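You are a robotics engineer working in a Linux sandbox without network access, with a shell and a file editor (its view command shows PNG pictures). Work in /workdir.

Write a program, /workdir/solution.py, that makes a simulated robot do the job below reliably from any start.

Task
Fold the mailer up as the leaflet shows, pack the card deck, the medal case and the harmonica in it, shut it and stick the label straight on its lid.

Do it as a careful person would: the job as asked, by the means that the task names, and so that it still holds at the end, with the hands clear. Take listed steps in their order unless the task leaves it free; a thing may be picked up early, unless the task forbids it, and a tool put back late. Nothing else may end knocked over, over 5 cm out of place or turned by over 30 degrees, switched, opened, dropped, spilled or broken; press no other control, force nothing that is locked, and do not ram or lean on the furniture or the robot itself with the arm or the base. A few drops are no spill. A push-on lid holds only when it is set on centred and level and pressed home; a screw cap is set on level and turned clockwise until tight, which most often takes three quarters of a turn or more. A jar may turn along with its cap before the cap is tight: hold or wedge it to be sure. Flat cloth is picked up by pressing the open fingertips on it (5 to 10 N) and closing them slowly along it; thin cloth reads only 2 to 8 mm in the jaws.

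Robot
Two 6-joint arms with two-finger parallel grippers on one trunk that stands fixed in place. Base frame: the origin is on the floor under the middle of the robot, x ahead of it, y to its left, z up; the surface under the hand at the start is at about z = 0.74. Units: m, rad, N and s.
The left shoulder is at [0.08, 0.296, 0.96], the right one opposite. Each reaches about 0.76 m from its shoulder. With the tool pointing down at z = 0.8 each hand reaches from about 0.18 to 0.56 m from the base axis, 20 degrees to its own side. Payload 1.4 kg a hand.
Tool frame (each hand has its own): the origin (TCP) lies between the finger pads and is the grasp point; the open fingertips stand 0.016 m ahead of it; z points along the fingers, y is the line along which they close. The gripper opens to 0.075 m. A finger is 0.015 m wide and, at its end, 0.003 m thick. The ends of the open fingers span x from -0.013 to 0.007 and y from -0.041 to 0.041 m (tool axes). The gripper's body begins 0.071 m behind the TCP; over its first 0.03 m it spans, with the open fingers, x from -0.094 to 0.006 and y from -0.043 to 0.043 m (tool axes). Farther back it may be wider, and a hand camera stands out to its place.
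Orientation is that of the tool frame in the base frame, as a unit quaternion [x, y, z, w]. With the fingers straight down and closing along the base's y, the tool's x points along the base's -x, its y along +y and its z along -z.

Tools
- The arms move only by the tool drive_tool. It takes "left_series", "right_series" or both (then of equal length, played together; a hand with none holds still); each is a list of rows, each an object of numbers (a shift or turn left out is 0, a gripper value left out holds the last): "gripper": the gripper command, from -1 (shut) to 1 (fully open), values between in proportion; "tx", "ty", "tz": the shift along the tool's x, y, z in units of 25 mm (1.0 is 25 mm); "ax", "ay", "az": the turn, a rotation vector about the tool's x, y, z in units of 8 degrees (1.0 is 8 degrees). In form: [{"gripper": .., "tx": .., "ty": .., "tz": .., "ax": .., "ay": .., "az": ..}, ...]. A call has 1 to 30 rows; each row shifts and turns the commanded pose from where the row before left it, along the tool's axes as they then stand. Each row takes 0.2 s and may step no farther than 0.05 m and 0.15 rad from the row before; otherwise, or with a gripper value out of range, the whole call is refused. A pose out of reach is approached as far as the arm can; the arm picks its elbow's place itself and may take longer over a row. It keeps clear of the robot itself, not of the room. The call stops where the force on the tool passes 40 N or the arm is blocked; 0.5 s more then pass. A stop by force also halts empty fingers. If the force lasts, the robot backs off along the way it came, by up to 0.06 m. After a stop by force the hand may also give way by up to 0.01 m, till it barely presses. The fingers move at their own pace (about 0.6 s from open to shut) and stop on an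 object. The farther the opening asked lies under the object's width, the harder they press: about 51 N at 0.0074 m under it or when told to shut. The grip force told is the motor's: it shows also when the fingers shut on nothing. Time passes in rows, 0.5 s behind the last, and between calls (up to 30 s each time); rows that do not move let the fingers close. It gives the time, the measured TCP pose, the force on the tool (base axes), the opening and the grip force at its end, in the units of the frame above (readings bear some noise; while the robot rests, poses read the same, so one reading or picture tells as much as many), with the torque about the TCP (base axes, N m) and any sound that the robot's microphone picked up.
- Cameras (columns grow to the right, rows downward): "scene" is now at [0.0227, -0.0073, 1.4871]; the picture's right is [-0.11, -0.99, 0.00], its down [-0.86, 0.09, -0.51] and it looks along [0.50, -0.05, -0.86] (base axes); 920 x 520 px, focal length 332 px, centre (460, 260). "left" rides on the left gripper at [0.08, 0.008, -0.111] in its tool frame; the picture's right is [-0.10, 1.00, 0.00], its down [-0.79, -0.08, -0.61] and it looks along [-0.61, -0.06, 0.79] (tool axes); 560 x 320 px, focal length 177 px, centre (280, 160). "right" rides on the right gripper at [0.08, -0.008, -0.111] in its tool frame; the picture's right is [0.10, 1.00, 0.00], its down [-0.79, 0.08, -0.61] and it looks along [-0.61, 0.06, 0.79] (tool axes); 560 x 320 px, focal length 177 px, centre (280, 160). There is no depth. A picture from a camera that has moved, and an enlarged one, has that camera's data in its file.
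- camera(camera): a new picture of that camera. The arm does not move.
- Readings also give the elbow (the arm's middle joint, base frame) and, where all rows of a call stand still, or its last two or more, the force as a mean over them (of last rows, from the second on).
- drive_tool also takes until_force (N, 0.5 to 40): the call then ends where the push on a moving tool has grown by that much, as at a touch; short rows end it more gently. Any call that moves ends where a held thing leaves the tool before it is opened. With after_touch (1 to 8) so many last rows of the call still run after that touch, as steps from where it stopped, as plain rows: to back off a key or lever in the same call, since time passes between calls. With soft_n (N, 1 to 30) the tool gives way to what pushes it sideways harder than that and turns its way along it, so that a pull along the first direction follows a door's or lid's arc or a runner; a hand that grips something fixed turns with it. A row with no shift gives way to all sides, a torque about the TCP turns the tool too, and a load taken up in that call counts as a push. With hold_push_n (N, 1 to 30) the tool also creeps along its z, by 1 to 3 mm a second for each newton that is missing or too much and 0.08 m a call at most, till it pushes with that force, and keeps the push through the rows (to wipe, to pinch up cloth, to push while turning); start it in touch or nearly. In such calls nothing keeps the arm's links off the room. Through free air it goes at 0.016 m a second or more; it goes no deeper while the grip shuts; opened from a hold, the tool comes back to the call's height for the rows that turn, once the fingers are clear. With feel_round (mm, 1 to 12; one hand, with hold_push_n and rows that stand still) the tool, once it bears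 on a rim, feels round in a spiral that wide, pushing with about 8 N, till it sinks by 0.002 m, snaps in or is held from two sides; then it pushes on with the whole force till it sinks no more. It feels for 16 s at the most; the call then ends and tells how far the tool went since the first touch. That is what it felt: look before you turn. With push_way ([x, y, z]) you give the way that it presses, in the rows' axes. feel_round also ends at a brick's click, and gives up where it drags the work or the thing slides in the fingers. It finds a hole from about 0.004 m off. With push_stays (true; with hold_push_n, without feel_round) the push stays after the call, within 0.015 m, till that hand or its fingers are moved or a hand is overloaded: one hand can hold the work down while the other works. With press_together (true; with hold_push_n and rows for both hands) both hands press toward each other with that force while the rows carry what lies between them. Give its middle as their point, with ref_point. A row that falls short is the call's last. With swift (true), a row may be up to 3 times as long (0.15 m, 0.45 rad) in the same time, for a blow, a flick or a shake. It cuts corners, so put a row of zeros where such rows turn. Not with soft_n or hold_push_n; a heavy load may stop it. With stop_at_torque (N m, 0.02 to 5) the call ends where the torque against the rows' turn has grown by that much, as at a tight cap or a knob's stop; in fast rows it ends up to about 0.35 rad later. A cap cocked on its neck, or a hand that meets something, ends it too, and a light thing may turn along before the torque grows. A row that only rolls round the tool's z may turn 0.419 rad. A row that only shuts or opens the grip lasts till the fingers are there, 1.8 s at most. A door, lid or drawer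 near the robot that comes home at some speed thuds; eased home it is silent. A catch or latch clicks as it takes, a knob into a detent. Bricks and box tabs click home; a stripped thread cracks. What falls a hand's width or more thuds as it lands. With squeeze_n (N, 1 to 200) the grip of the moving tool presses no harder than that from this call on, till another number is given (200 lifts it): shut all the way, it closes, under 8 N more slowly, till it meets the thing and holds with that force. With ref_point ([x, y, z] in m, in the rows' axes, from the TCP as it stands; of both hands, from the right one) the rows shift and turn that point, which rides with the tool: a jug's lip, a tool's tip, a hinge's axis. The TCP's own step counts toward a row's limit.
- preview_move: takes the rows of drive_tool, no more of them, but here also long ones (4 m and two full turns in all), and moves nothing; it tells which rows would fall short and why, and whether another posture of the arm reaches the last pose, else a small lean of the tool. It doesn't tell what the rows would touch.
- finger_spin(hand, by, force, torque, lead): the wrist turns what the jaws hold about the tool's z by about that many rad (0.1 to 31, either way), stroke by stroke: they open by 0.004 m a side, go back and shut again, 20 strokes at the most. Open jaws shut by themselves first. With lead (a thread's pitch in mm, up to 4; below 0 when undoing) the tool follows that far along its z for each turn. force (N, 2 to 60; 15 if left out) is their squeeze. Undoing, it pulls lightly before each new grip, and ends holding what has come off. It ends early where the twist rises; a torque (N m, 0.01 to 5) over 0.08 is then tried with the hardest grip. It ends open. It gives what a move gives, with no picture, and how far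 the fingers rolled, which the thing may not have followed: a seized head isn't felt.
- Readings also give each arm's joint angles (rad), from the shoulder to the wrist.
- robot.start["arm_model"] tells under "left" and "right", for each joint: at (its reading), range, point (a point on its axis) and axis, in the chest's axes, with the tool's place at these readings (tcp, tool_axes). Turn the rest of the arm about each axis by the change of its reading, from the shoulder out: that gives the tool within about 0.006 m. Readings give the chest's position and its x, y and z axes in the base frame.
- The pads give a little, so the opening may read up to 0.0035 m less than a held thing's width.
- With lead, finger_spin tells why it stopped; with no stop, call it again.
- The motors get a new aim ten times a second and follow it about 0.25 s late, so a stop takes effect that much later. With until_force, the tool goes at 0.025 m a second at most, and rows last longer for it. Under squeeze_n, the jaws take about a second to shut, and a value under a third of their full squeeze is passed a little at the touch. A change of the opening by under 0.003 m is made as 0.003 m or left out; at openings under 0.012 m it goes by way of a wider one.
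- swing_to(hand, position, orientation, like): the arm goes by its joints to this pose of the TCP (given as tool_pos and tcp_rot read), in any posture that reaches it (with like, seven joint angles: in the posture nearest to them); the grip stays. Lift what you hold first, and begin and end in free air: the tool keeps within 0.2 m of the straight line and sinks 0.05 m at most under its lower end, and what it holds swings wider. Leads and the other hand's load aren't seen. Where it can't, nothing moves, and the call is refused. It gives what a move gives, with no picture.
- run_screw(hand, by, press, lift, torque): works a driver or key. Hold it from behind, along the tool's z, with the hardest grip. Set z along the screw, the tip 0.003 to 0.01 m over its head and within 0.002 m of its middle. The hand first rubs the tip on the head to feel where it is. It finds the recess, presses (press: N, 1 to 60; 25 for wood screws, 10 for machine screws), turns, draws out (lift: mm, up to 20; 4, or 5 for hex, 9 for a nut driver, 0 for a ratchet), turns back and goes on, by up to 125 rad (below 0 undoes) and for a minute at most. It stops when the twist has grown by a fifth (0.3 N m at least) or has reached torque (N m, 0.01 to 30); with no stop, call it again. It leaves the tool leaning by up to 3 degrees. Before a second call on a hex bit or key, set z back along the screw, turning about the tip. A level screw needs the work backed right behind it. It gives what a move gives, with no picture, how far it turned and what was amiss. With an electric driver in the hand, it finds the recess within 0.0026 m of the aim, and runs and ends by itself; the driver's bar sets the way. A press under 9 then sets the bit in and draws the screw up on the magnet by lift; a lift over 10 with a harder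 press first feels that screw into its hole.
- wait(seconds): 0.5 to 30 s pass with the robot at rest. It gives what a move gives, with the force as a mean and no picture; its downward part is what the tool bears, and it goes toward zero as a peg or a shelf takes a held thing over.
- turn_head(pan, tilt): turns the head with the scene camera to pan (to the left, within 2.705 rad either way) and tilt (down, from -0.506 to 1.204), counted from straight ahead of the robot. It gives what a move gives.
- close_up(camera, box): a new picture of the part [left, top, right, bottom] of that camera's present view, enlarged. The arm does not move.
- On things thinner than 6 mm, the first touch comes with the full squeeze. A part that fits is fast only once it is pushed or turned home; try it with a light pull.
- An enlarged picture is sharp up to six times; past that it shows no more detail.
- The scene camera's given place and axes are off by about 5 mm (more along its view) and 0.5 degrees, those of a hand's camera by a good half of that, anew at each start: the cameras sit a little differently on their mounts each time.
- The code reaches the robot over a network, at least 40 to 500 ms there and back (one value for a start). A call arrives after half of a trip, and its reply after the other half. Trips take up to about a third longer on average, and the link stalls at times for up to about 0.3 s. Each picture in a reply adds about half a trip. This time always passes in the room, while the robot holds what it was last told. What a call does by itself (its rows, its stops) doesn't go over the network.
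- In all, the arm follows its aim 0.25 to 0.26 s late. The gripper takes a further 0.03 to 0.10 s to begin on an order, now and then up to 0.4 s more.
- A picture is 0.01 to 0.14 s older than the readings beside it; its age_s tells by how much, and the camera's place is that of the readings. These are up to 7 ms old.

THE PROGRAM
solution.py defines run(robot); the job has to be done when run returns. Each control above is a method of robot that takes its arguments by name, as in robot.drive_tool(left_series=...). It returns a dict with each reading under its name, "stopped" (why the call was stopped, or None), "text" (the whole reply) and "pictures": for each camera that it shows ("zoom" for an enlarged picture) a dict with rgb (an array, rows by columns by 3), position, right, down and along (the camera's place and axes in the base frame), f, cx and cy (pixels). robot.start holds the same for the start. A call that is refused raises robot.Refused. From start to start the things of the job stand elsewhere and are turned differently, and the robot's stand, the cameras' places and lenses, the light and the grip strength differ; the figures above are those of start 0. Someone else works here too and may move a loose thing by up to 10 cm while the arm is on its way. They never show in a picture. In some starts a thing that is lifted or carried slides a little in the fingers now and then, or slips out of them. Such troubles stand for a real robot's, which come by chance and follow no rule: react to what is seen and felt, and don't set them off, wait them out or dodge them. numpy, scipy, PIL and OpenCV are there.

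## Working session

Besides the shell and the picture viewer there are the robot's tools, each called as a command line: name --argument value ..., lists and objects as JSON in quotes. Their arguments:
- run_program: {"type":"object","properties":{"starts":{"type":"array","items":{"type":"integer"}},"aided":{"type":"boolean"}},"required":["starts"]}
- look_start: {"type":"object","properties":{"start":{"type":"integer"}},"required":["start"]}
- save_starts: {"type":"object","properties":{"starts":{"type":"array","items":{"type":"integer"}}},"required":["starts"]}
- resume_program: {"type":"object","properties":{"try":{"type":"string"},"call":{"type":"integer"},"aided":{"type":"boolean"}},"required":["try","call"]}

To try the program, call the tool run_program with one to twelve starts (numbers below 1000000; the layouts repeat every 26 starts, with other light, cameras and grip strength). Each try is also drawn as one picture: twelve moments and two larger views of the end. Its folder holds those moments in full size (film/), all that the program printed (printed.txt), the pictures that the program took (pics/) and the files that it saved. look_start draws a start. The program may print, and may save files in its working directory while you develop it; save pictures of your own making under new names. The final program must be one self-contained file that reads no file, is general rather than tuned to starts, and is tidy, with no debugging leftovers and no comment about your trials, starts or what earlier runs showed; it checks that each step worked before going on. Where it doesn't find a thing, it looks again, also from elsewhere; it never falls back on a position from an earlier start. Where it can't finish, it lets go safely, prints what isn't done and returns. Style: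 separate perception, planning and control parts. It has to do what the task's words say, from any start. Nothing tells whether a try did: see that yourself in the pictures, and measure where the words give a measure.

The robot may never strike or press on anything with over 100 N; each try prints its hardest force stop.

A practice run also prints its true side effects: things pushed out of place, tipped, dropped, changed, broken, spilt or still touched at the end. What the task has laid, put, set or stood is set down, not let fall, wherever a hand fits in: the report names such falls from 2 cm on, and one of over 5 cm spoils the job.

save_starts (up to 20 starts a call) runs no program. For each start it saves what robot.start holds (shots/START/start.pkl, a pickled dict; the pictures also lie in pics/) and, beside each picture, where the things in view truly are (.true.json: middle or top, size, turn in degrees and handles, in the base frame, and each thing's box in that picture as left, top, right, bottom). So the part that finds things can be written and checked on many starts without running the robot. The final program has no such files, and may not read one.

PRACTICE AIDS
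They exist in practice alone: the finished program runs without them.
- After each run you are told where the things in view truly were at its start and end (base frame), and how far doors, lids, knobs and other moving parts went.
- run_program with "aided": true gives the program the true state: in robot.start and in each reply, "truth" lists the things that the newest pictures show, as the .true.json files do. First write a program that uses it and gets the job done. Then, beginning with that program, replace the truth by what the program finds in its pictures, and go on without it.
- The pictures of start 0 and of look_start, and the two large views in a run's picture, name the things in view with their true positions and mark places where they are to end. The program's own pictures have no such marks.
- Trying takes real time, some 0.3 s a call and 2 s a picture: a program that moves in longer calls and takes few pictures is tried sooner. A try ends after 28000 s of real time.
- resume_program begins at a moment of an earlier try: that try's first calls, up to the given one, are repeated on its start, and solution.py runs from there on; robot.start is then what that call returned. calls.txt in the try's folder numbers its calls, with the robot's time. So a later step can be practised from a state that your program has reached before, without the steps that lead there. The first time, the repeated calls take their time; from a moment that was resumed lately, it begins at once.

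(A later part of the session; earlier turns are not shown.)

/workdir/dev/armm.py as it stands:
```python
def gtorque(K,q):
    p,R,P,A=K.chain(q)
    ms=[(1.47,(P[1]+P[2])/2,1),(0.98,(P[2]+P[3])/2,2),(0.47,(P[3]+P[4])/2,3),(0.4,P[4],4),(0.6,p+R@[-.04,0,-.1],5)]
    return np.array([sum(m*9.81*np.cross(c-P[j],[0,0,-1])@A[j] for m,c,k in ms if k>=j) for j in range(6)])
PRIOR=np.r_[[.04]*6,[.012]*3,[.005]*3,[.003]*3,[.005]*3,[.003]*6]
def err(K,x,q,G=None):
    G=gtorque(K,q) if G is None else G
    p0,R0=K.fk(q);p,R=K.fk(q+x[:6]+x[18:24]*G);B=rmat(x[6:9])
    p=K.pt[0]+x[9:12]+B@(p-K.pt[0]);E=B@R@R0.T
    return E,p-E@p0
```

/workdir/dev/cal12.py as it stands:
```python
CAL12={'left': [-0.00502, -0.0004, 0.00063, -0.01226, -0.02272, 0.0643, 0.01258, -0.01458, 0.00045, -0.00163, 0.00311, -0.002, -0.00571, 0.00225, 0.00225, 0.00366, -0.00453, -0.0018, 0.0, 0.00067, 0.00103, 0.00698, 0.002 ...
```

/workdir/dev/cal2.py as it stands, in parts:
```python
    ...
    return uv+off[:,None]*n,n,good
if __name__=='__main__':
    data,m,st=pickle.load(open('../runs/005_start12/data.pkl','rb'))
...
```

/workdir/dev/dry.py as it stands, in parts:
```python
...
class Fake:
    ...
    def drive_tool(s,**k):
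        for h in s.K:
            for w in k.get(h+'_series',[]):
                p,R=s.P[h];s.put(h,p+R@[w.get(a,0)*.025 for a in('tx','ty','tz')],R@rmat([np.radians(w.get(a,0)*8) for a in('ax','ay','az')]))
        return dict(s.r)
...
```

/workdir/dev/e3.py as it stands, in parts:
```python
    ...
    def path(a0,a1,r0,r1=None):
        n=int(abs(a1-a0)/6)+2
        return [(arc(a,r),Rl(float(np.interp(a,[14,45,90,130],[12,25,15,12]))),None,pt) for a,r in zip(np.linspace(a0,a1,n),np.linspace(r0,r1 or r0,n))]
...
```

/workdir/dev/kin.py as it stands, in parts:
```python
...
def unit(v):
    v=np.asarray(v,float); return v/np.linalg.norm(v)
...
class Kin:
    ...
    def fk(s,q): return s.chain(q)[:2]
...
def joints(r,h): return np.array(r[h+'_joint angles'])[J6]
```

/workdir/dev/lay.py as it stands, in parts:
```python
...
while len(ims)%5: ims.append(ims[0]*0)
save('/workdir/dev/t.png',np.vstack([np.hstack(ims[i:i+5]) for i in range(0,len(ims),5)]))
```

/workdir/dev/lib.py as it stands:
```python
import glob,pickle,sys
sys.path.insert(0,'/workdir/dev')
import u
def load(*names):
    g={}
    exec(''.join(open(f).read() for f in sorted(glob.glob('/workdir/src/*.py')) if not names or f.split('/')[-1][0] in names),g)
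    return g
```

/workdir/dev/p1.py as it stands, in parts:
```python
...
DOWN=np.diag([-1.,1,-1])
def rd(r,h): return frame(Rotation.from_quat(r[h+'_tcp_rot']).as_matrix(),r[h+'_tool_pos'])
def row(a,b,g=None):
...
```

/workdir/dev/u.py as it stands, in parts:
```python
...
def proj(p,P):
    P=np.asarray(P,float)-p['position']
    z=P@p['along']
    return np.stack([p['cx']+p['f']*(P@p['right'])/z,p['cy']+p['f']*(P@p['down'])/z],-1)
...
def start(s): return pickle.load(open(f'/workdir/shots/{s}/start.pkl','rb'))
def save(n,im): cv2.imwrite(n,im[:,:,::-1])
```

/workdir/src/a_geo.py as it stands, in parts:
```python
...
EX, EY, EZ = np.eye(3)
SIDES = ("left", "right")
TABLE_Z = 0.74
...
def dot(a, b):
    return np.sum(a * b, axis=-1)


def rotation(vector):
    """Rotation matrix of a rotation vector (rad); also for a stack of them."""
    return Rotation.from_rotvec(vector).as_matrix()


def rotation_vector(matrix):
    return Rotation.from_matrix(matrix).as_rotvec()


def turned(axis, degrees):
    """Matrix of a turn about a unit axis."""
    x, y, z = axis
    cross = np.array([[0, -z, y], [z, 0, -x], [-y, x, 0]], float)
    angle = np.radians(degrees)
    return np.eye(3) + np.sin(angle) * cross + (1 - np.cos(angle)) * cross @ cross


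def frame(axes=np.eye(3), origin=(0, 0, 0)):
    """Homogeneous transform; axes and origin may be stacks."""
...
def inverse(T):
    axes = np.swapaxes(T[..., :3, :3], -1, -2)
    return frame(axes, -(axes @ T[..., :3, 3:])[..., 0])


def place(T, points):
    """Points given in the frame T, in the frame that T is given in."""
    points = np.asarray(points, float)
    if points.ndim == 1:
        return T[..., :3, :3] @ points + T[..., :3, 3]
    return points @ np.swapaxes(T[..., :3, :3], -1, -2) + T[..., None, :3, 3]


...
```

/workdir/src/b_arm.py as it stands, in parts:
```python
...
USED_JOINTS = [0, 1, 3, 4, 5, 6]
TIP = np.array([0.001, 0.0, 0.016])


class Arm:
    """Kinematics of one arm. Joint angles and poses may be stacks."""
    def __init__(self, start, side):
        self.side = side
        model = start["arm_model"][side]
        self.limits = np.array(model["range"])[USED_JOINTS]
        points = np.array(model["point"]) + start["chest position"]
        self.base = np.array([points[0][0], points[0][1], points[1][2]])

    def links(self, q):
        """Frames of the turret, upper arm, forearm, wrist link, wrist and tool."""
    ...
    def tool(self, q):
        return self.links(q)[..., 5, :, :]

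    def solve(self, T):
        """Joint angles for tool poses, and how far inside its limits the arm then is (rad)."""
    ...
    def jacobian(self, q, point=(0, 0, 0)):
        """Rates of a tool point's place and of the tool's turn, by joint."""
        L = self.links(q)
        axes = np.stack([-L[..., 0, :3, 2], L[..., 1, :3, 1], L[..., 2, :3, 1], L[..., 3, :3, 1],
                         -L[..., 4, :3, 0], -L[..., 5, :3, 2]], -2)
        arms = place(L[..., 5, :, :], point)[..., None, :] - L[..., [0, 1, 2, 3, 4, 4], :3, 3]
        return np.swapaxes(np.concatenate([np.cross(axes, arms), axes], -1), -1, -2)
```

```bash
cd /workdir; cat > dev/sph.py <<'E'
import sys;sys.path.insert(0,'/workdir/dev')
from lib import *
globals().update(load('a','b'))
import re
np.set_printoptions(suppress=True,precision=3,linewidth=200)
D,PV,PI=pickle.load(open('/workdir/runs/018_start12/data.pkl','rb'))
A={h:Arm(u.start(12),h) for h in SIDES}
def rd(r,h): return frame(Rotation.from_quat(r[h+'_tcp_rot']).as_matrix(),r[h+'_tool_pos'])
CAPS=[(1,(0,0,0),(0,0,.24),.04),(2,(0,-.02,0),(0,.02,0),.04),(2,(-.055,0,.04),(-.06,0,.22),.034),
(3,(0,-.02,0),(0,.02,0),.033),(3,(-.04,0,.074),(-.06,0,.074),.033),(3,(-.04,0,.03),(-.05,0,.06),.025),
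(4,(0,0,.0),(0,0,.06),.033),
(5,(-.075,-.028,-.085),(-.075,.028,-.085),.02),(5,(-.044,-.028,-.085),(-.044,.028,-.085),.02),(5,(-.013,-.028,-.085),(-.013,.028,-.085),.02),
(5,(-.01,0,-.115),(.08,0,-.115),.008),(5,(.088,0,-.12),(.088,0,-.12),.02),
(5,(-.03,0,-.05),(-.01,0,-.02),.018),(5,(-.06,0,-.06),(-.01,0,-.05),.018),(5,(0,0,.01),(-.005,0,-.01),.008)]
def spheres(C):
    o=[]
    for k,(l,a,b,r) in enumerate(C):
        n=int(np.linalg.norm(np.subtract(a,b))/(r*.7))+2
        o+=[(l,*p,r,k) for p in np.linspace(a,b,n)]
    return np.array(o)
def world(h,q,S):
    L=A[h].links(q)[...,S[:,0].astype(int),:,:];return (L[...,:3,:3]@S[:,1:4,None])[...,0]+L[...,:3,3]
if __name__=='__main__':
    S=spheres(CAPS);ims=[]
    for p,cmd,r in PI:
        p={k:np.array(v) if k!='rgb' else v for k,v in p.items()};z=2
        im=cv2.resize((255*(p['rgb']/255.)**.6).astype(np.uint8),None,fx=z,fy=z,interpolation=cv2.INTER_CUBIC);m=np.zeros(im.shape[:2],np.uint8)
        for h in SIDES:
            W=world(h,A[h].solve(rd(r,h))[0],S);uv=u.proj(p,W)*z;d=(W-p['position'])@p['along']
            for c,rr,dd in zip(uv,S[:,4],d): cv2.circle(m,(int(c[0]),int(c[1])),int(rr*p['f']*z/dd),255,-1)
        cs,_=cv2.findContours(m,cv2.RETR_LIST,cv2.CHAIN_APPROX_NONE);cv2.drawContours(im,cs,-1,(255,255,0),1);ims.append(im[150:800,350:1400])
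    u.save('/workdir/dev/t.png',np.vstack([np.hstack([ims[0],ims[3]]),np.hstack([ims[5],ims[8]]),np.hstack([ims[9],ims[10]])])[:, :])
    for P,r,pv in PV:
        m=re.search(r'\(row (\d+): the arm would meet the other arm; short by ([\d.]+)',pv['text'])
        Wr=world('right',A['right'].solve(rd(r,'right'))[0],S);Wl=world('left',A['left'].solve(P)[0],S)
        d=np.linalg.norm(Wl[:,:,None]-Wr[None,None],axis=-1)-S[:,4,None]-S[:,4];dm=d.min((1,2))
        if m and int(m[1])>1:
            k=int(m[1])-1;x=k-float(m[2])/.01;i,j=np.unravel_index(d[k-1].argmin(),d[k].shape);print('hit %5.1f'%(np.interp(x,np.arange(29),dm)*1e3),int(S[i,5]),int(S[j,5]),end=' | ')
        elif 'every' in pv['text']: print('free %5.1f'%(dm.min()*1e3),end=' | ')
E
python3 dev/sph.py
```

```text
hit  12.5 4 3 | hit  -1.1 9 7 | hit   9.9 4 3 | hit   9.3 7 4 | hit   5.3 13 7 | hit -27.6 12 7 | hit   1.4 4 4 | hit  25.6 13 4 | hit  12.3 4 4 | hit   6.2 4 4 | hit  14.3 4 3 | hit   8.3 4 3 | hit  15.3 7 4 | hit   6.2 4 4 | hit  10.1 4 3 | free  18.1 | hit   9.5 4 3 | hit -15.2 9 7 | hit   2.9 13 11 | free  31.1 | hit  16.3 7 11 | free -22.1 | hit  11.8 4 3 | hit  12.6 4 3 | free   9.8 | hit   2.6 7 7 | hit   1.7 7 4 | hit   0.6 7 4 | hit -11.9 7 7 | hit   9.4 4 3 | free  26.3 | free -11.5 | free   1.6 | hit -18.9 13 7 | hit  -1.4 7 7 | hit -24.3 7 13 | hit -14.4 9 7 | hit -25.8 8 7 | hit   9.2 7 4 | hit -35.1 7 7 | free  34.1 | hit   1.3 4 4 | free  50.1 | hit -10.1 12 7 | hit  11.5 9 4 | free -20.6 | hit   9.6 9 7 | hit -23.3 7 7 | hit   7.5 13 7 | hit -13.5 13 7 | hit -17.9 12 7 | free  41.2 | hit -35.7 12 7 | free -30.7 | hit -13.7 7 13 | hit -31.8 8 7 | hit -10.7 14 7 | hit -25.8 13 7 | hit -28.2 11 8 | free   7.3 | hit -17.3 12 9 | hit   5.4 7 4 | hit  -3.6 7 8 | free  -5.4 | hit   5.2 7 4 |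 hit -20.9 12 9 | hit   9.9 12 11 | free   5.7 | free  15.8 | hit -32.6 9 7 | hit   3.4 7 3 | hit -28.5 13 7 | hit  -9.4 14 9 | free   3.9 | hit   8.1 4 4 | hit -34.6 7 8 | free   0.6 | hit -25.9 11 6 | hit  12.7 4 3 | hit   4.6 9 9 | hit   9.4 4 3 | free -26.8 | hit  -1.8 7 4 | free -15.1 | free   4.2 | free   4.8 | hit   2.6 14 9 | hit  -5.1 7 9 | free  12.2 | hit  -2.8 4 11 | hit   2.5 4 4 | free -21.5 | hit   4.5 9 4 | hit  13.1 4 4 | hit  10.3 4 3 | hit   7.2 7 6 | hit  -9.6 9 7 | hit   9.5 7 8 | hit   8.0 4 3 | hit   2.6 6 4 | hit  -1.2 11 3 | hit  17.2 4 4 | hit   4.5 7 4 | hit  -2.1 9 4 | hit  18.4 4 4 | hit  21.3 7 4 | hit  20.5 7 4 | hit  -6.1 8 7 | hit  -9.1 7 10 | hit   8.5 4 4 | hit -15.4 11 9 | hit -15.0 7 7 | hit  -3.5 7 8 | free -33.1 | hit  11.8 4 3 | hit   9.7 7 3 | free -38.4 | 
```

View /workdir/dev/t.png

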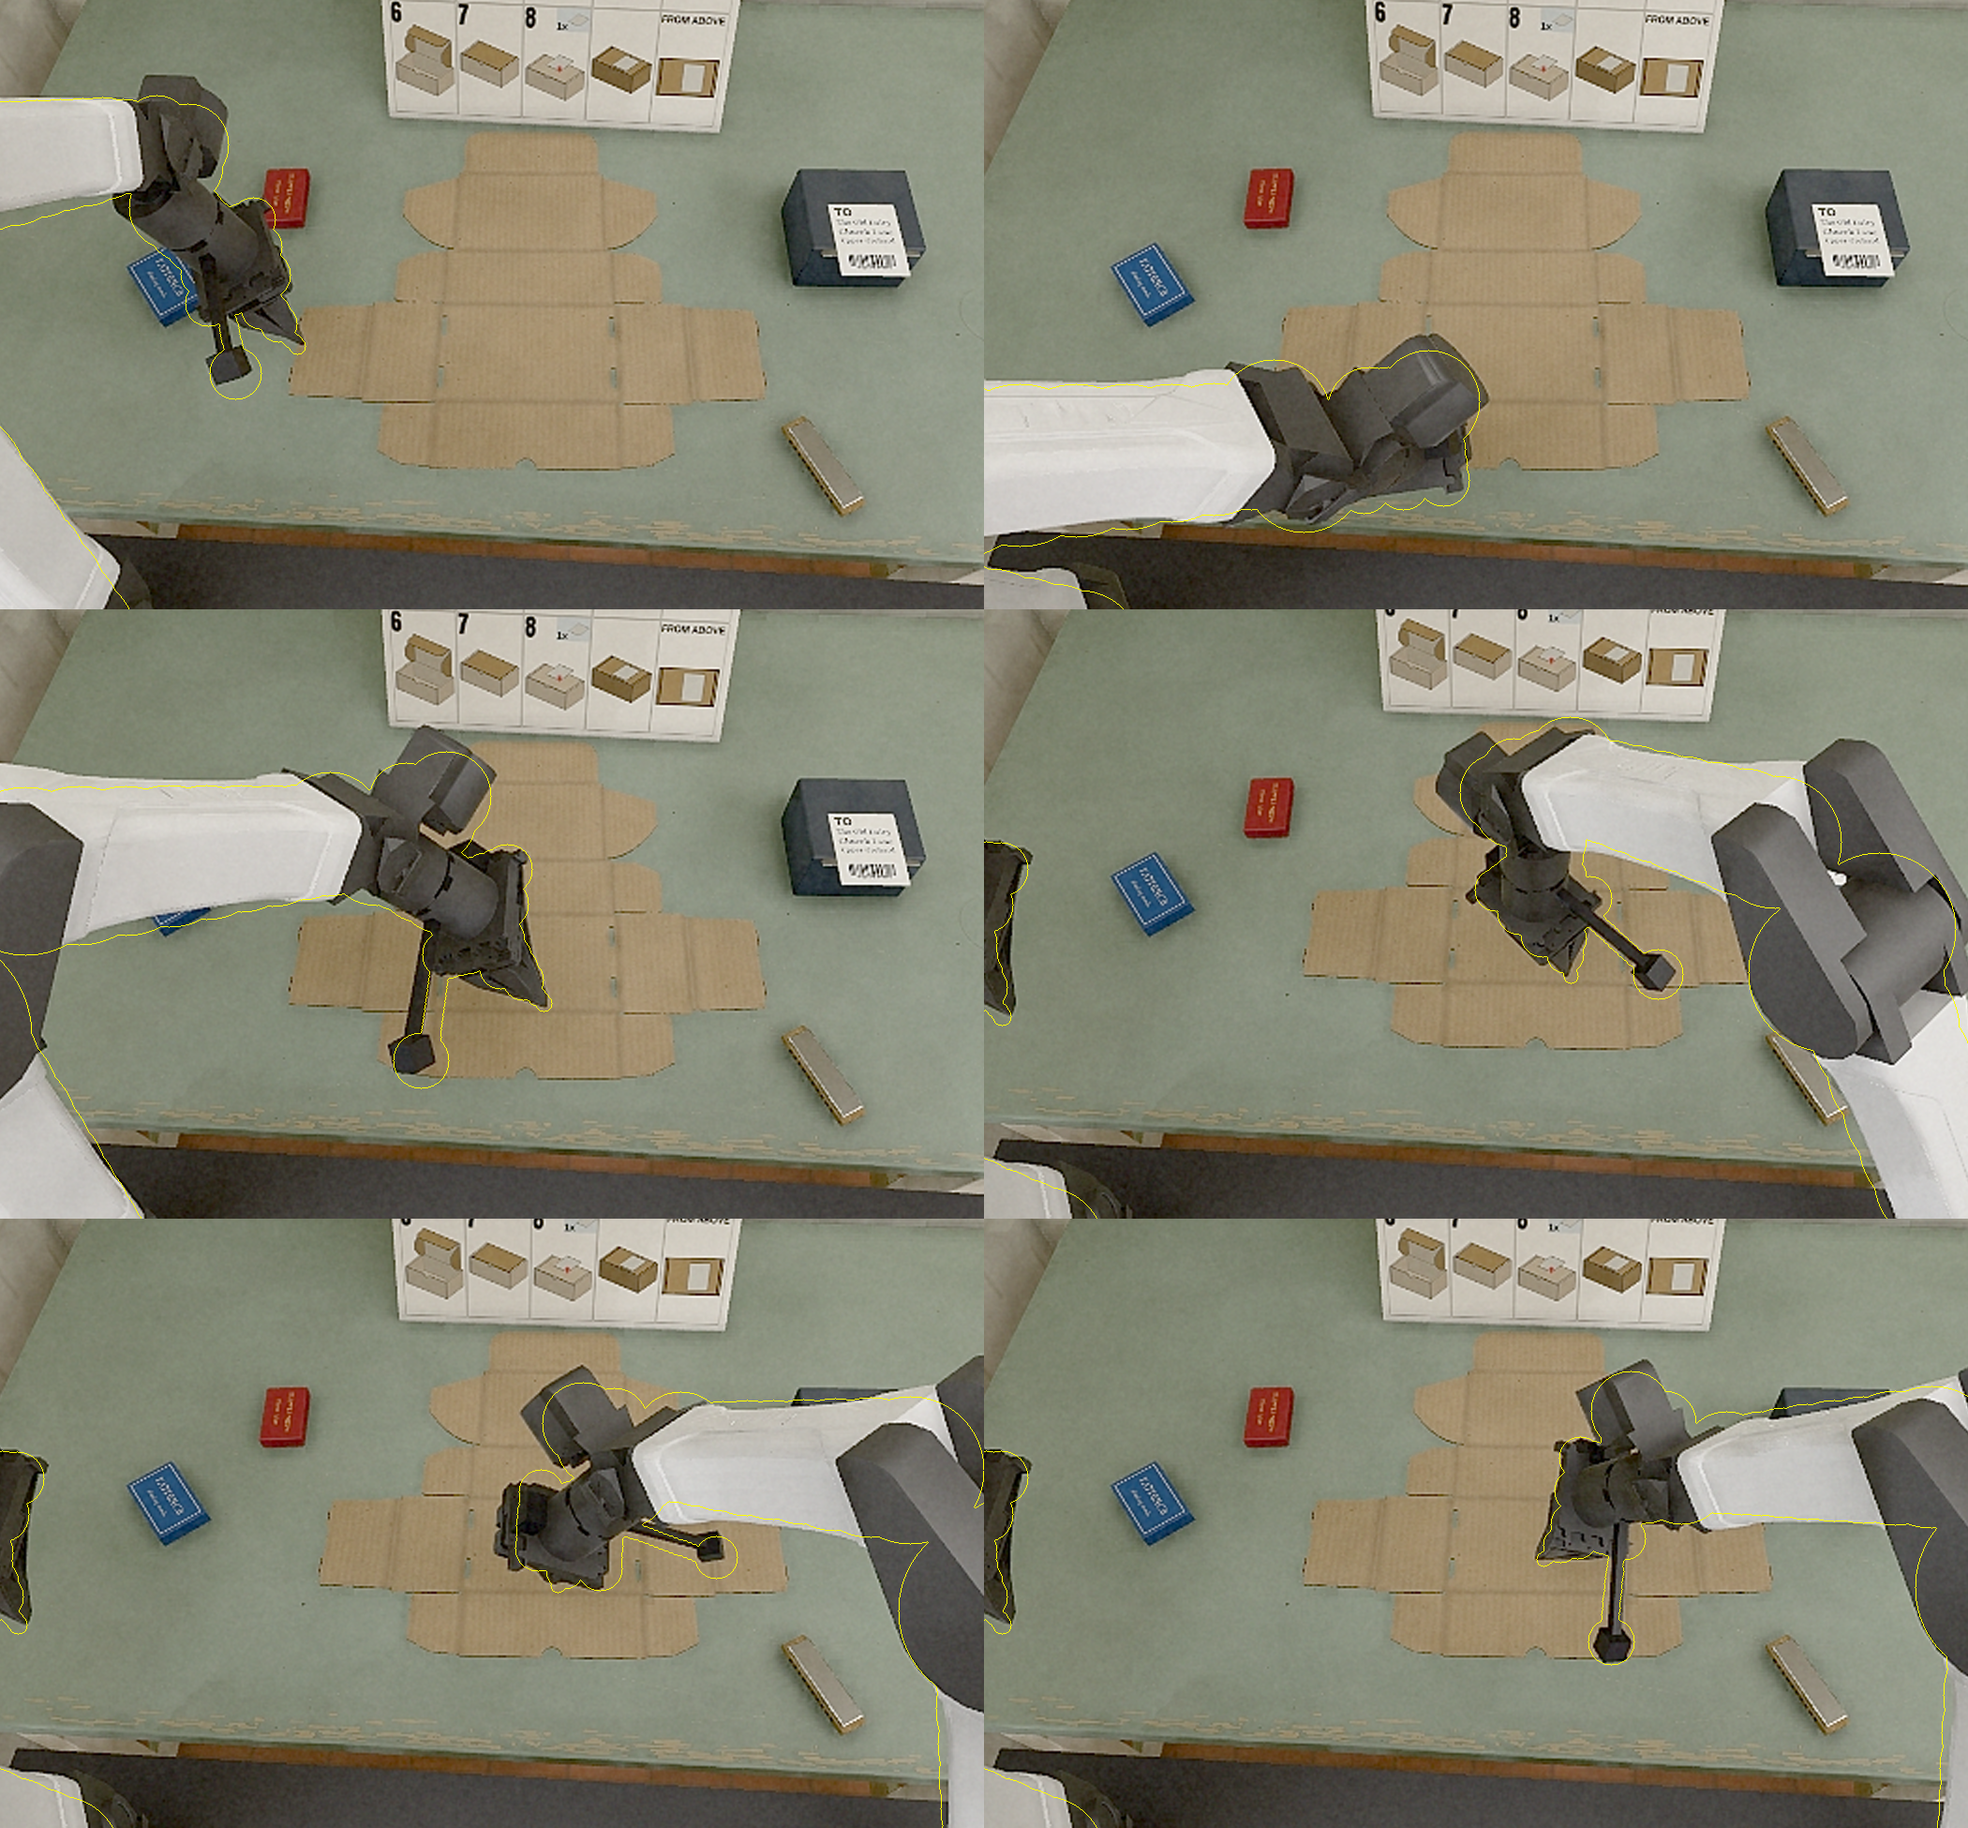

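```bash
cd /workdir; head -20 runs/017_start12/calls.txt | cut -c1-150; tail -3 runs/017_start12/calls.txt | cut -c1-150; ls runs/017_start12 runs/017_start12/pics | head -30
```

```text
1 1.0 s swing_to
2 2.2 s swing_to
3 3.5 s drive_tool
4 7.3 s drive_tool
5 9.2 s drive_tool
6 11.2 s drive_tool
7 13.3 s drive_tool
8 14.7 s drive_tool
9 16.0 s drive_tool
10 17.5 s drive_tool
11 17.7 s close_up
12 18.1 s camera
13 20.3 s drive_tool
14 20.5 s close_up
15 20.8 s camera
16 23.5 s drive_tool
17 23.7 s close_up
18 25.4 s drive_tool
19 26.7 s drive_tool
20 30.5 s drive_tool
51 155.8 s close_up
52 186.6 s wait
53 186.8 s close_up
runs/017_start12:
calls.txt
film
film.png
log.txt
pics
printed.txt
solution.py

runs/017_start12/pics:
000_left.json
000_left.png
000_right.json
000_right.png
000_scene.json
000_scene.png
013_zoom.json
013_zoom.png
014_left.json
014_left.png
017_zoom.json
017_zoom.png
018_left.json
018_left.png
020_zoom.json
020_zoom.png
026_zoom.json
026_zoom.png
028_zoom.json
028_zoom.png
```

```bash
cd /workdir; cat >> src/b_arm.py <<'E'

    def weight_torques(self, q):
        """Torque of the arm's own weight on each joint (N m)."""
        L = self.links(q)
        origins = L[..., :3, 3]
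        centres = [(origins[..., 1, :] + origins[..., 2, :]) / 2, (origins[..., 2, :] + origins[..., 3, :]) / 2,
                   (origins[..., 3, :] + origins[..., 4, :]) / 2, origins[..., 4, :],
                   place(L[..., 5, :, :], [-0.04, 0, -0.1])]
        axes = [L[..., 1, :3, 1], L[..., 2, :3, 1], L[..., 3, :3, 1], -L[..., 4, :3, 0], -L[..., 5, :3, 2]]
        torques = np.zeros(np.shape(q))
        for j, pivot in enumerate((1, 2, 3, 4, 4)):
            for mass, centre in zip(LINK_MASSES[j:], centres[j:]):
                lever = centre - origins[..., pivot, :]
                torques[..., j + 1] += 9.81 * mass * dot(np.cross(lever, -EZ), axes[j])
        return torques

    def mount(self, errors):
        """How the arm's foot truly stands, against where it is said to stand."""
        tilt = rotation(errors[6:9])
        return frame(tilt, self.base + errors[9:12] - tilt @ self.base)

    def true_links(self, q, errors=None):
        errors = self.errors if errors is None else errors
        bent = q + errors[:6] + errors[18:24] * self.weight_torques(q)
        return self.mount(errors) @ self.links(bent)

    def true_tool(self, q, errors=None):
        return self.true_links(q, errors)[..., 5, :, :]

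    def reach(self, T):
        """Motor angles that truly bring the tool to T, and the slack to the limits."""
        bent, stretch = self.solve(inverse(self.mount(self.errors)) @ T)
        q = bent - self.errors[:6] - self.errors[18:24] * self.weight_torques(bent)
        stretch = np.minimum(stretch, self.solve(self.tool(q))[1])
        return q, stretch

    def spheres(self, q, opening):
        """Centres and radii of spheres that cover the arm; the fingers' come first."""
        fingers = np.concatenate([(FINGER_SPHERES + [0, 0, opening / 2, 0, 0]) * [1, 1, s, 1, 1] for s in (1, -1)])
        table = np.concatenate([fingers, BODY_SPHERES])
        L = self.true_links(q)[..., table[:, 0].astype(int), :, :]
        return (L[..., :3, :3] @ table[:, 1:4, None])[..., 0] + L[..., :3, 3], table[:, 4]
E
python3 - <<'E'
s=open('/workdir/src/b_arm.py').read()
s=s.replace('''TIP = np.array([0.001, 0.0, 0.016])
''','''LINK_MASSES = (1.47, 0.98, 0.47, 0.40, 0.60)
JOINT_STIFFNESS = np.array([80.0, 80.0, 80.0, 10.0, 10.0, 10.0])
JOINT_LAG = np.array([0.0025, 0.005, 0.003, 0.002, 0.004, 0.0035])
TIP = np.array([0.001, 0.0, 0.016])
WIDE_OPEN = 0.075

# Spread of an arm's errors: joint zeros, tilt and shift of its foot, shift and turn of its camera, sag.
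ERROR_SPREAD = np.repeat([0.04, 0.04, 0.012, 0.005, 0.003, 0.005, 0.003, 0.003], 3)


def capsule_spheres(capsules):
    """Rows (link, x, y, z, radius) that fill capsules given as (link, end, end, radius)."""
    rows = []
    for link, a, b, radius in capsules:
        count = int(np.ceil(np.linalg.norm(np.subtract(a, b)) / max(radius, 0.008))) + 1
        rows += [(link, *centre, radius) for centre in np.linspace(a, b, count)]
    return np.array(rows)


BODY_SPHERES = capsule_spheres(
    [(5, (x, -0.029, -0.086), (x, 0.029, -0.086), 0.018) for x in (-0.078, -0.055, -0.033, -0.010)]
    + [(5, (-0.01, 0, -0.115), (0.07, 0, -0.118), 0.010), (5, (0.087, 0, -0.12), (0.087, 0, -0.12), 0.021),
       (4, (0, 0, 0), (0, 0, 0.06), 0.034), (3, (-0.04, 0, 0.074), (-0.066, 0, 0.074), 0.039),
       (3, (-0.04, 0, 0.03), (-0.05, 0, 0.06), 0.027), (3, (0, -0.02, 0), (0, 0.02, 0), 0.034),
       (2, (-0.055, 0, 0.02), (-0.06, 0, 0.22), 0.037), (2, (0, -0.02, 0), (0, 0.02, 0), 0.042),
       (1, (0, 0, 0.12), (0, 0, 0.24), 0.04)])

# A finger is a wedge: by height z, the far end of its slanted edge and its half thickness.
FINGER_SPHERES = capsule_spheres(
    [(5, (0.006 - r, r, z), (far + r, r, z), r) for z, far, r in (
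        (0.0145, -0.005, 0.0015), (0.008, -0.012, 0.0025), (0.0, -0.020, 0.0037), (-0.01, -0.030, 0.0052),
        (-0.021, -0.041, 0.0068), (-0.034, -0.054, 0.0087), (-0.047, -0.073, 0.0105), (-0.06, -0.094, 0.0125))])
''').replace('''        self.base = np.array([points[0][0], points[0][1], points[1][2]])
''','''        self.base = np.array([points[0][0], points[0][1], points[1][2]])
        self.errors = np.zeros(len(ERROR_SPREAD))
''')
open('/workdir/src/b_arm.py','w').write(s)
E
cat > src/c_mailer.py <<'E'


# ======================================================================
# Model of the mailer and of the room
# ======================================================================

CARD = 0.003
SIGN = {"left": -1, "right": 1}
OTHER = {"left": "right", "right": "left"}


class Panel:
    """A convex piece of the blank, in the flat blank's axes: x right, y toward the lid, z up."""

    def __init__(self, corners, parent=None, hinge=(0, 0), outward=(1, 0)):
        corners = np.array(corners, float)
        if cv2.contourArea(corners.astype(np.float32), oriented=True) < 0:
            corners = corners[::-1]
        self.corners = np.c_[corners, np.zeros(len(corners))]
        self.normals = unit(np.cross(np.roll(self.corners, -1, 0) - self.corners, EZ))
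        self.parent = parent
        self.hinge = np.array([*hinge, 0.0])
        self.outward = np.array([*outward, 0.0])
        self.axis = np.cross(self.outward, EZ)

    def outside(self, points):
        """How far points lie outside the outline, seen along the panel's normal."""
        return (points @ self.normals.T - dot(self.corners, self.normals)).max(-1)


def blank_panels():
    def both_ways(half):
        return half + [(-x, y) for x, y in half[::-1]]

    panels = {
        "base": Panel(both_ways([(0.0983, -0.059), (0.0983, 0.059)])),
        "front wall": Panel(both_ways([(0.095, -0.1315), (0.095, -0.059)]), "base", (0, -0.059), (0, -1)),
        "back wall": Panel(both_ways([(0.095, 0.059), (0.095, 0.132)]), "base", (0, 0.059), (0, 1)),
        "lid": Panel(both_ways([(0.0868, 0.132), (0.0868, 0.2469)]), "back wall", (0, 0.132), (0, 1)),
        "tuck flap": Panel(both_ways([(0.0822, 0.2469), (0.0822, 0.2935), (0.0763, 0.3076), (0.0622, 0.3135)]),
                           "lid", (0, 0.2469), (0, 1))}
    ear = [(0.095, 0.0625), (0.146, 0.0625), (0.149, 0.0655), (0.149, 0.115), (0.123, 0.128), (0.095, 0.130)]
    wing = [(0.0868, 0.1335), (0.105, 0.137), (0.120, 0.146), (0.136, 0.163), (0.150, 0.183), (0.150, 0.2175),
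            (0.0868, 0.240)]

    def strip(near, far, near_half, far_half):
        return [(near, -near_half), (far, -far_half), (far, far_half), (near, near_half)]

    for side, s in SIGN.items():
        for name, corners, parent, hinge in (
                ("front ear", [(x, -y) for x, y in ear], "front wall", 0.095),
                ("back ear", ear, "back wall", 0.095),
                ("lid wing", wing, "lid", 0.0868),
                ("outer wall", strip(0.0983, 0.1713, 0.0605, 0.0605), "base", 0.0983),
                ("wall top", strip(0.1713, 0.1782, 0.0565, 0.0565), side + " outer wall", 0.1713),
                ("inner wall", strip(0.1782, 0.2487, 0.0565, 0.054), side + " wall top", 0.1782)):
            panels[f"{side} {name}"] = Panel([(s * x, y) for x, y in corners], parent, (s * hinge, 0), (s, 0))
    return panels


PANELS = blank_panels()
CREASES = [name for name in PANELS if name != "base"]


class Mailer:
    """Where the mailer lies and how far each crease is folded (degrees)."""

    def __init__(self, x, y, yaw, angles=None):
        self.x, self.y, self.yaw = x, y, yaw
        self.angles = dict(angles or dict.fromkeys(CREASES, 0.0))
        self.pose = frame(turned(EZ, yaw), (x, y, TABLE_Z + CARD / 2))

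    def folded(self, angles):
        return Mailer(self.x, self.y, self.yaw, {**self.angles, **angles})

    def moved(self, x, y, yaw):
        return Mailer(x, y, yaw, self.angles)

    def frames(self):
        """For each panel, the transform from the flat blank's axes to the room."""
        frames = {"base": self.pose}
        for name in CREASES:
            panel = PANELS[name]
            fold = turned(panel.axis, self.angles[name])
            frames[name] = frames[panel.parent] @ frame(fold, panel.hinge - fold @ panel.hinge)
        return frames

    def point(self, x, y, z):
        return place(self.pose, [x, y, z])

    def way(self, x, y, z):
        return self.pose[:3, :3] @ unit([x, y, z])

    def distance(self, points, skip=()):
        """Distance of points from the card."""
        nearest = np.full(points.shape[:-1], np.inf)
        for name, T in self.frames().items():
            if name not in skip:
                local = (points - T[:3, 3]) @ T[:3, :3]
                across = np.abs(local[..., 2]) - CARD / 2
                along = PANELS[name].outside(local)
                gap = np.hypot(np.maximum(across, 0), np.maximum(along, 0)) + np.minimum(np.maximum(across, along), 0)
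                nearest = np.minimum(nearest, gap)
        return nearest


class Block:
    """An upright box: an item, the feeder, the leaflet's stand, the robot's platform."""

    def __init__(self, centre, yaw, size):
        self.centre, self.yaw, self.size = np.array(centre, float), yaw, np.array(size, float)
        self.pose = frame(turned(EZ, yaw), self.centre)

    def distance(self, points):
        beyond = np.abs((points - self.centre) @ self.pose[:3, :3]) - self.size / 2
        return np.linalg.norm(np.maximum(beyond, 0), axis=-1) + np.minimum(beyond.max(-1), 0)


PLATFORM = Block((-0.05, 0, 0.885), 0, (0.41, 0.84, 0.045))
TRUNK = Block((-0.03, 0, 1.1), 0, (0.18, 0.14, 0.9))
E
cat > src/f_control.py <<'E'


# ======================================================================
# Control
# ======================================================================

class Setback(Exception):
    """A step did not go as planned."""


def aimed(along, edge):
    """Tool axes: the fingers point along `along`, their straight edge (and the camera) faces `edge`."""
    z = unit(along)
    x = unit(edge - dot(edge, z)[..., None] * z)
    return np.stack([x, np.cross(z, x), z], -1)


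def fingertip(axes, toward, opening):
    """The tool point at the end of the inner face of the finger that lies toward `toward`."""
    return TIP + EY * np.sign(axes[:, 1] @ toward) * opening / 2


class Waypoint:
    """A tool point brought to a place, with a jaw opening and a force that the tool is to exert there."""

    def __init__(self, axes, target, point=TIP, opening=None, force=(0, 0, 0)):
        self.axes, self.target, self.point = axes, np.array(target, float), np.array(point, float)
        self.opening, self.force = opening, np.array(force, float)

    @property
    def pose(self):
        return frame(self.axes, self.target - self.axes @ self.point)

    def but(self, shift=(0, 0, 0), **changes):
        values = {**vars(self), **changes}
        values["target"] = values["target"] + np.asarray(shift, float)
        return Waypoint(**values)

    def toward(self, other, share):
        turn = rotation_vector(self.axes.T @ other.axes)
        begin = place(self.pose, other.point)
        opening = other.opening
        if opening is not None and self.opening is not None and self.opening > 0:
            opening = self.opening + (opening - self.opening) * share
        return Waypoint(self.axes @ rotation(turn * share), begin + (other.target - begin) * share, other.point,
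                        opening, self.force + (other.force - self.force) * share)


class Hand:
    """One arm's model, what it was last told and what it last read."""

    def __init__(self, start, side):
        self.side = side
        self.arm = Arm(start, side)
        self.read(start)
        self.adopt_reading()

    def read(self, reply):
        axes = Rotation.from_quat(reply[self.side + "_tcp_rot"]).as_matrix()
        self.read_pose = frame(axes, reply[self.side + "_tool_pos"])
        self.q = self.arm.solve(self.read_pose)[0]
        self.opening = reply[self.side + "_width"]

    def adopt_reading(self):
        self.command = self.read_pose
        self.aim = self.q
        self.lead = np.zeros(6)
        self.goal = Waypoint(self.pose[:3, :3], place(self.pose, TIP), opening=self.opening)

    @property
    def pose(self):
        return self.arm.true_tool(self.q)

    def miss(self):
        """From where the goal's tool point is to where it should be."""
        return self.goal.target - place(self.pose, self.goal.point)

    def force(self):
        """The force that the tool exerts, from how far the soft joints trail their command."""
        torques = JOINT_STIFFNESS * (self.arm.solve(self.command)[0] - self.q)
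        J = self.arm.jacobian(self.q, self.goal.point)[:3]
        weights = 1 / (JOINT_STIFFNESS * JOINT_LAG)
        return np.linalg.lstsq(J.T * weights[:, None], torques * weights, rcond=None)[0]

    def motor_aims(self, waypoints):
        """Joint angles at the waypoints, and what is added to them to exert the waypoints' forces."""
        q, _ = self.arm.reach(np.array([w.pose for w in waypoints]))
        J = [self.arm.jacobian(angles, w.point)[:3] for angles, w in zip(q, waypoints)]
        return q, np.array([j.T @ w.force for j, w in zip(J, waypoints)]) / JOINT_STIFFNESS


class Controller:
    """Turns waypoints into rows for the robot."""

    def __init__(self, robot):
        self.robot = robot
        self.hands = {side: Hand(robot.start, side) for side in SIDES}

    def take(self, reply):
        for hand in self.hands.values():
            hand.read(reply)
        return reply

    def wait(self, seconds):
        self.take(self.robot.wait(seconds=seconds))

    def follow(self, pace=0.008, **paths):
        """Lead each named hand through its waypoints; `pace` is the longest step (m) in 0.2 s."""
        count = max(len(path) for path in paths.values())
        fine = {side: [] for side in paths}
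        for i in range(count):
            legs = {}
            for side, path in paths.items():
                begin = fine[side][-1] if fine[side] else self.hands[side].goal
                legs[side] = (begin, path[min(i, len(path) - 1)])
            steps = max(self.steps_for(side, *leg, pace) for side, leg in legs.items())
            for side, (begin, end) in legs.items():
                fine[side] += [begin.toward(end, (k + 1) / steps) for k in range(steps)]
        self.play({side: (*self.hands[side].motor_aims(path), path) for side, path in fine.items()})

    def steps_for(self, side, begin, end, pace):
        hand = self.hands[side]
        q, push = hand.motor_aims([begin, end])
        first, last = hand.arm.tool(q + push)
        length = np.linalg.norm(last[:3, 3] - first[:3, 3])
        turn = np.linalg.norm(rotation_vector(first[:3, :3].T @ last[:3, :3]))
        return max(1, int(np.ceil(max(length / pace, turn / min(0.12, 10 * pace)))))

    def play(self, plans):
        """Send joint aims (angles, additions for force, waypoints) to the robot, ahead by the joints' friction."""
        commands = {}
        for side, (q, push, path) in plans.items():
            hand = self.hands[side]
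            commands[side] = []
            for angles, extra in zip(q, push):
                hand.lead = np.clip(hand.lead + 2 * (angles - hand.aim), -JOINT_LAG, JOINT_LAG)
                hand.aim = angles
                commands[side].append(hand.arm.tool(angles + extra + hand.lead))
        rows = {side: [] for side in plans}
        for i in range(len(next(iter(commands.values())))):
            steps = {side: inverse(self.hands[side].command) @ poses[i] for side, poses in commands.items()}
            parts = 1 + int(max(max(np.linalg.norm(d[:3, 3]) / 0.048, np.linalg.norm(rotation_vector(d[:3, :3])) / 0.145)
                                for d in steps.values()))
            for side, step in steps.items():
                rows[side] += self.rows_for(step, parts, plans[side][2][i].opening)
                self.hands[side].command = commands[side][i]
        for side, (_, _, path) in plans.items():
            hand = self.hands[side]
            hand.goal = path[-1].but(opening=hand.goal.opening if path[-1].opening is None else path[-1].opening)
        for i in range(0, len(next(iter(rows.values()))), 30):
            reply = self.take(self.robot.drive_tool(**{side + "_series": rows[side][i:i + 30] for side in rows}))
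            if reply["stopped"]:
                for side in rows:
                    self.hands[side].adopt_reading()
                raise Setback("a move was stopped: " + reply["stopped"])

    @staticmethod
    def rows_for(step, parts, opening):
        turn = rotation_vector(step[:3, :3]) / parts
        rows = []
        for k in range(parts):
            shift = rotation(-k * turn) @ step[:3, 3] / parts
            values = np.r_[shift / 0.025, np.degrees(turn) / 8]
            rows.append(dict(zip(("tx", "ty", "tz", "ax", "ay", "az"), map(float, values))))
            if opening is not None:
                rows[-1]["gripper"] = float(np.clip(2 * opening / WIDE_OPEN - 1, -1, 1))
        return rows

    def move(self, side, *path, pace=0.008):
        self.follow(pace, **{side: list(path)})

    def glide(self, side, joints, end):
        """Go through free air along straight lines between joint angles, ending at the waypoint `end`."""
        q = [joints[0]]
        for a, b in zip(joints[:-1], joints[1:]):
            steps = int(np.ceil(np.abs((b - a) / [0.08, 0.08, 0.1, 0.14, 0.14, 0.14]).max() + 1e-9))
            q += list(np.linspace(a, b, steps + 1)[1:])
        q = np.array(q[1:])
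        self.play({side: (q, 0 * q, [end] * len(q))})
E
cat > src/e_plan.py <<'E'


# ======================================================================
# Planning
# ======================================================================

ARM_GAP = 0.02
FINGER_COUNT = 2 * len(FINGER_SPHERES)


class Room:
    """What the arms have to keep clear of."""

    def __init__(self, hands):
        self.hands = hands
        self.mailer = None
        self.blocks = {}

    def gaps(self, side, q, opening, mailer=None, skip=(), other=None):
        """Clearances of the fingers and of the rest of the arm, by obstacle, for stacks of joint angles."""
        centres, radii = self.hands[side].arm.spheres(q, opening)
        distances = {"table": centres[..., 2] - TABLE_Z}
        for name, block in {**self.blocks, "platform": PLATFORM, "trunk": TRUNK}.items():
            if name not in skip:
                distances[name] = block.distance(centres) - (ARM_GAP if block in (PLATFORM, TRUNK) else 0)
        mailer = mailer or self.mailer
        if mailer and "mailer" not in skip:
            distances["mailer"] = mailer.distance(centres, skip)
        if "arm" not in skip:
            partner = self.hands[OTHER[side]]
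            theirs, their_radii = partner.arm.spheres(*(other or (partner.q, partner.opening)))
            squares = dot(centres, centres)[..., None] + dot(theirs, theirs) - 2 * centres @ theirs.T
            distances["arm"] = (np.sqrt(np.maximum(squares, 0)) - their_radii).min(-1) - ARM_GAP
        return {name: ((d - radii)[..., :FINGER_COUNT].min(-1), (d - radii)[..., FINGER_COUNT:].min(-1))
                for name, d in distances.items()}

    def clearance(self, side, q, opening, **options):
        return np.min([np.minimum(*pair) for pair in self.gaps(side, q, opening, **options).values()], axis=0)

    def route(self, side, begin, end, opening, margin=0.02, skip=()):
        """Joint angles from begin to end between which straight lines keep clear, or None."""
        arm = self.hands[side].arm
        at_ends = self.clearance(side, np.array([begin, end]), opening, skip=skip)
        tips = place(arm.tool(np.array([begin, end])), TIP)

        def is_free(a, b):
            q = np.linspace(a, b, int(np.abs(b - a).max() / 0.04) + 2)
            away = np.linalg.norm(place(arm.tool(q), TIP)[:, None] - tips, axis=-1)
            needed = np.minimum(margin, (at_ends - 0.002 + 0.2 * away).min(-1))
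            return bool(np.all(self.clearance(side, q, opening, skip=skip) >= needed))

        def escapes(q):
            T = arm.tool(q)
            for shift in (0.06 * EZ, -0.06 * T[:3, 2], 0.12 * EZ, -0.12 * T[:3, 2], 0.06 * EZ - 0.06 * T[:3, 2]):
                angles, slack = arm.solve(frame(T[:3, :3], T[:3, 3] + shift))
                if slack > 0:
                    yield angles

        if is_free(begin, end):
            return [begin, end]
        trees = [[[q]] + [[q, via] for via in escapes(q) if is_free(q, via)] for q in (begin, end)]
        for first in trees[0]:
            for last in trees[1]:
                if is_free(first[-1], last[-1]):
                    return first + last[::-1]
        random = np.random.default_rng(0)
        for attempt in range(300):
            grown, facing = trees[attempt % 2], trees[1 - attempt % 2]
            via = grown[random.integers(len(grown))][-1] if attempt % 3 else (begin + end) / 2
            via = via + random.normal(0, 0.25, 6) * [1, 1, 1, 1, 1, 2] + [0, -0.1, 0, 0, 0, 0]
            if arm.solve(arm.tool(via))[1] < 0.05 or np.any(via < arm.limits[:, 0]) or np.any(via > arm.limits[:, 1]):
                continue
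            branch, partner = (min(tree, key=lambda b: np.abs(b[-1] - via).sum()) for tree in (grown, facing))
            if is_free(branch[-1], via):
                grown.append(branch + [via])
                if is_free(via, partner[-1]):
                    joined = grown[-1] + partner[::-1]
                    return joined[::-1] if attempt % 2 else joined
        return None
E
cat > /tmp/t.py <<'E'
import sys;sys.path.insert(0,'/workdir/dev')
from lib import *
globals().update(load('a','b'))
exec(open('/workdir/dev/cal12.py').read())
out={}
for h in SIDES:
    x=np.array(CAL12[h])
    if h=='right': x[[0,4,5]]*=-1
    x[9:12]+=(rotation(x[6:9])-np.eye(3))@[0,0,.041]
    out[h]=[round(float(v),5) for v in x]
open('/workdir/dev/cal12n.py','w').write('CAL12='+repr(out)+'\n')
import kin
from kin import *
exec(open('/workdir/dev/armm.py').read())
st=u.start(12)
for h in SIDES:
    K=Kin(st,h);A=Arm(st,h);A.errors=np.array(out[h])
    q=np.array([.5,1,.9,.9,1.1,.6]);p,R=K.fk(q);E,t=err(K,np.array(CAL12[h]),q)
    qq=A.solve(frame(R,p))[0];T=A.true_tool(qq);print((T[:3,3]-E@p-t)*1e3,A.reach(T)[0]-qq,gtorque(K,q),A.weight_torques(qq))
print(len(FINGER_SPHERES),len(BODY_SPHERES))
E
python3 /tmp/t.py
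```

```text
[ 0.35540336 -0.20301872  0.20979221] [-2.22044605e-16 -1.48553823e-05  1.25480359e-05  4.03756600e-05
 -2.45567656e-05  3.24269045e-09] [ 0.         12.39906537  5.45925109  0.62766696  0.17776678 -0.01256602] [ 0.         12.16697714  5.22726034  0.3965281   0.17823935 -0.01275864]
[0.37895751 0.2064312  0.25438131] [ 0.00000000e+00  3.05567970e-05 -1.39551496e-04 -2.49556317e-04
 -1.17236497e-05 -6.56345067e-09] [ 0.         12.39909073  5.45975564  0.62918072  0.17769821 -0.01301203] [ 0.         12.16712488  5.22769097  0.39669012 -0.17821575  0.01275918]
40 55
```

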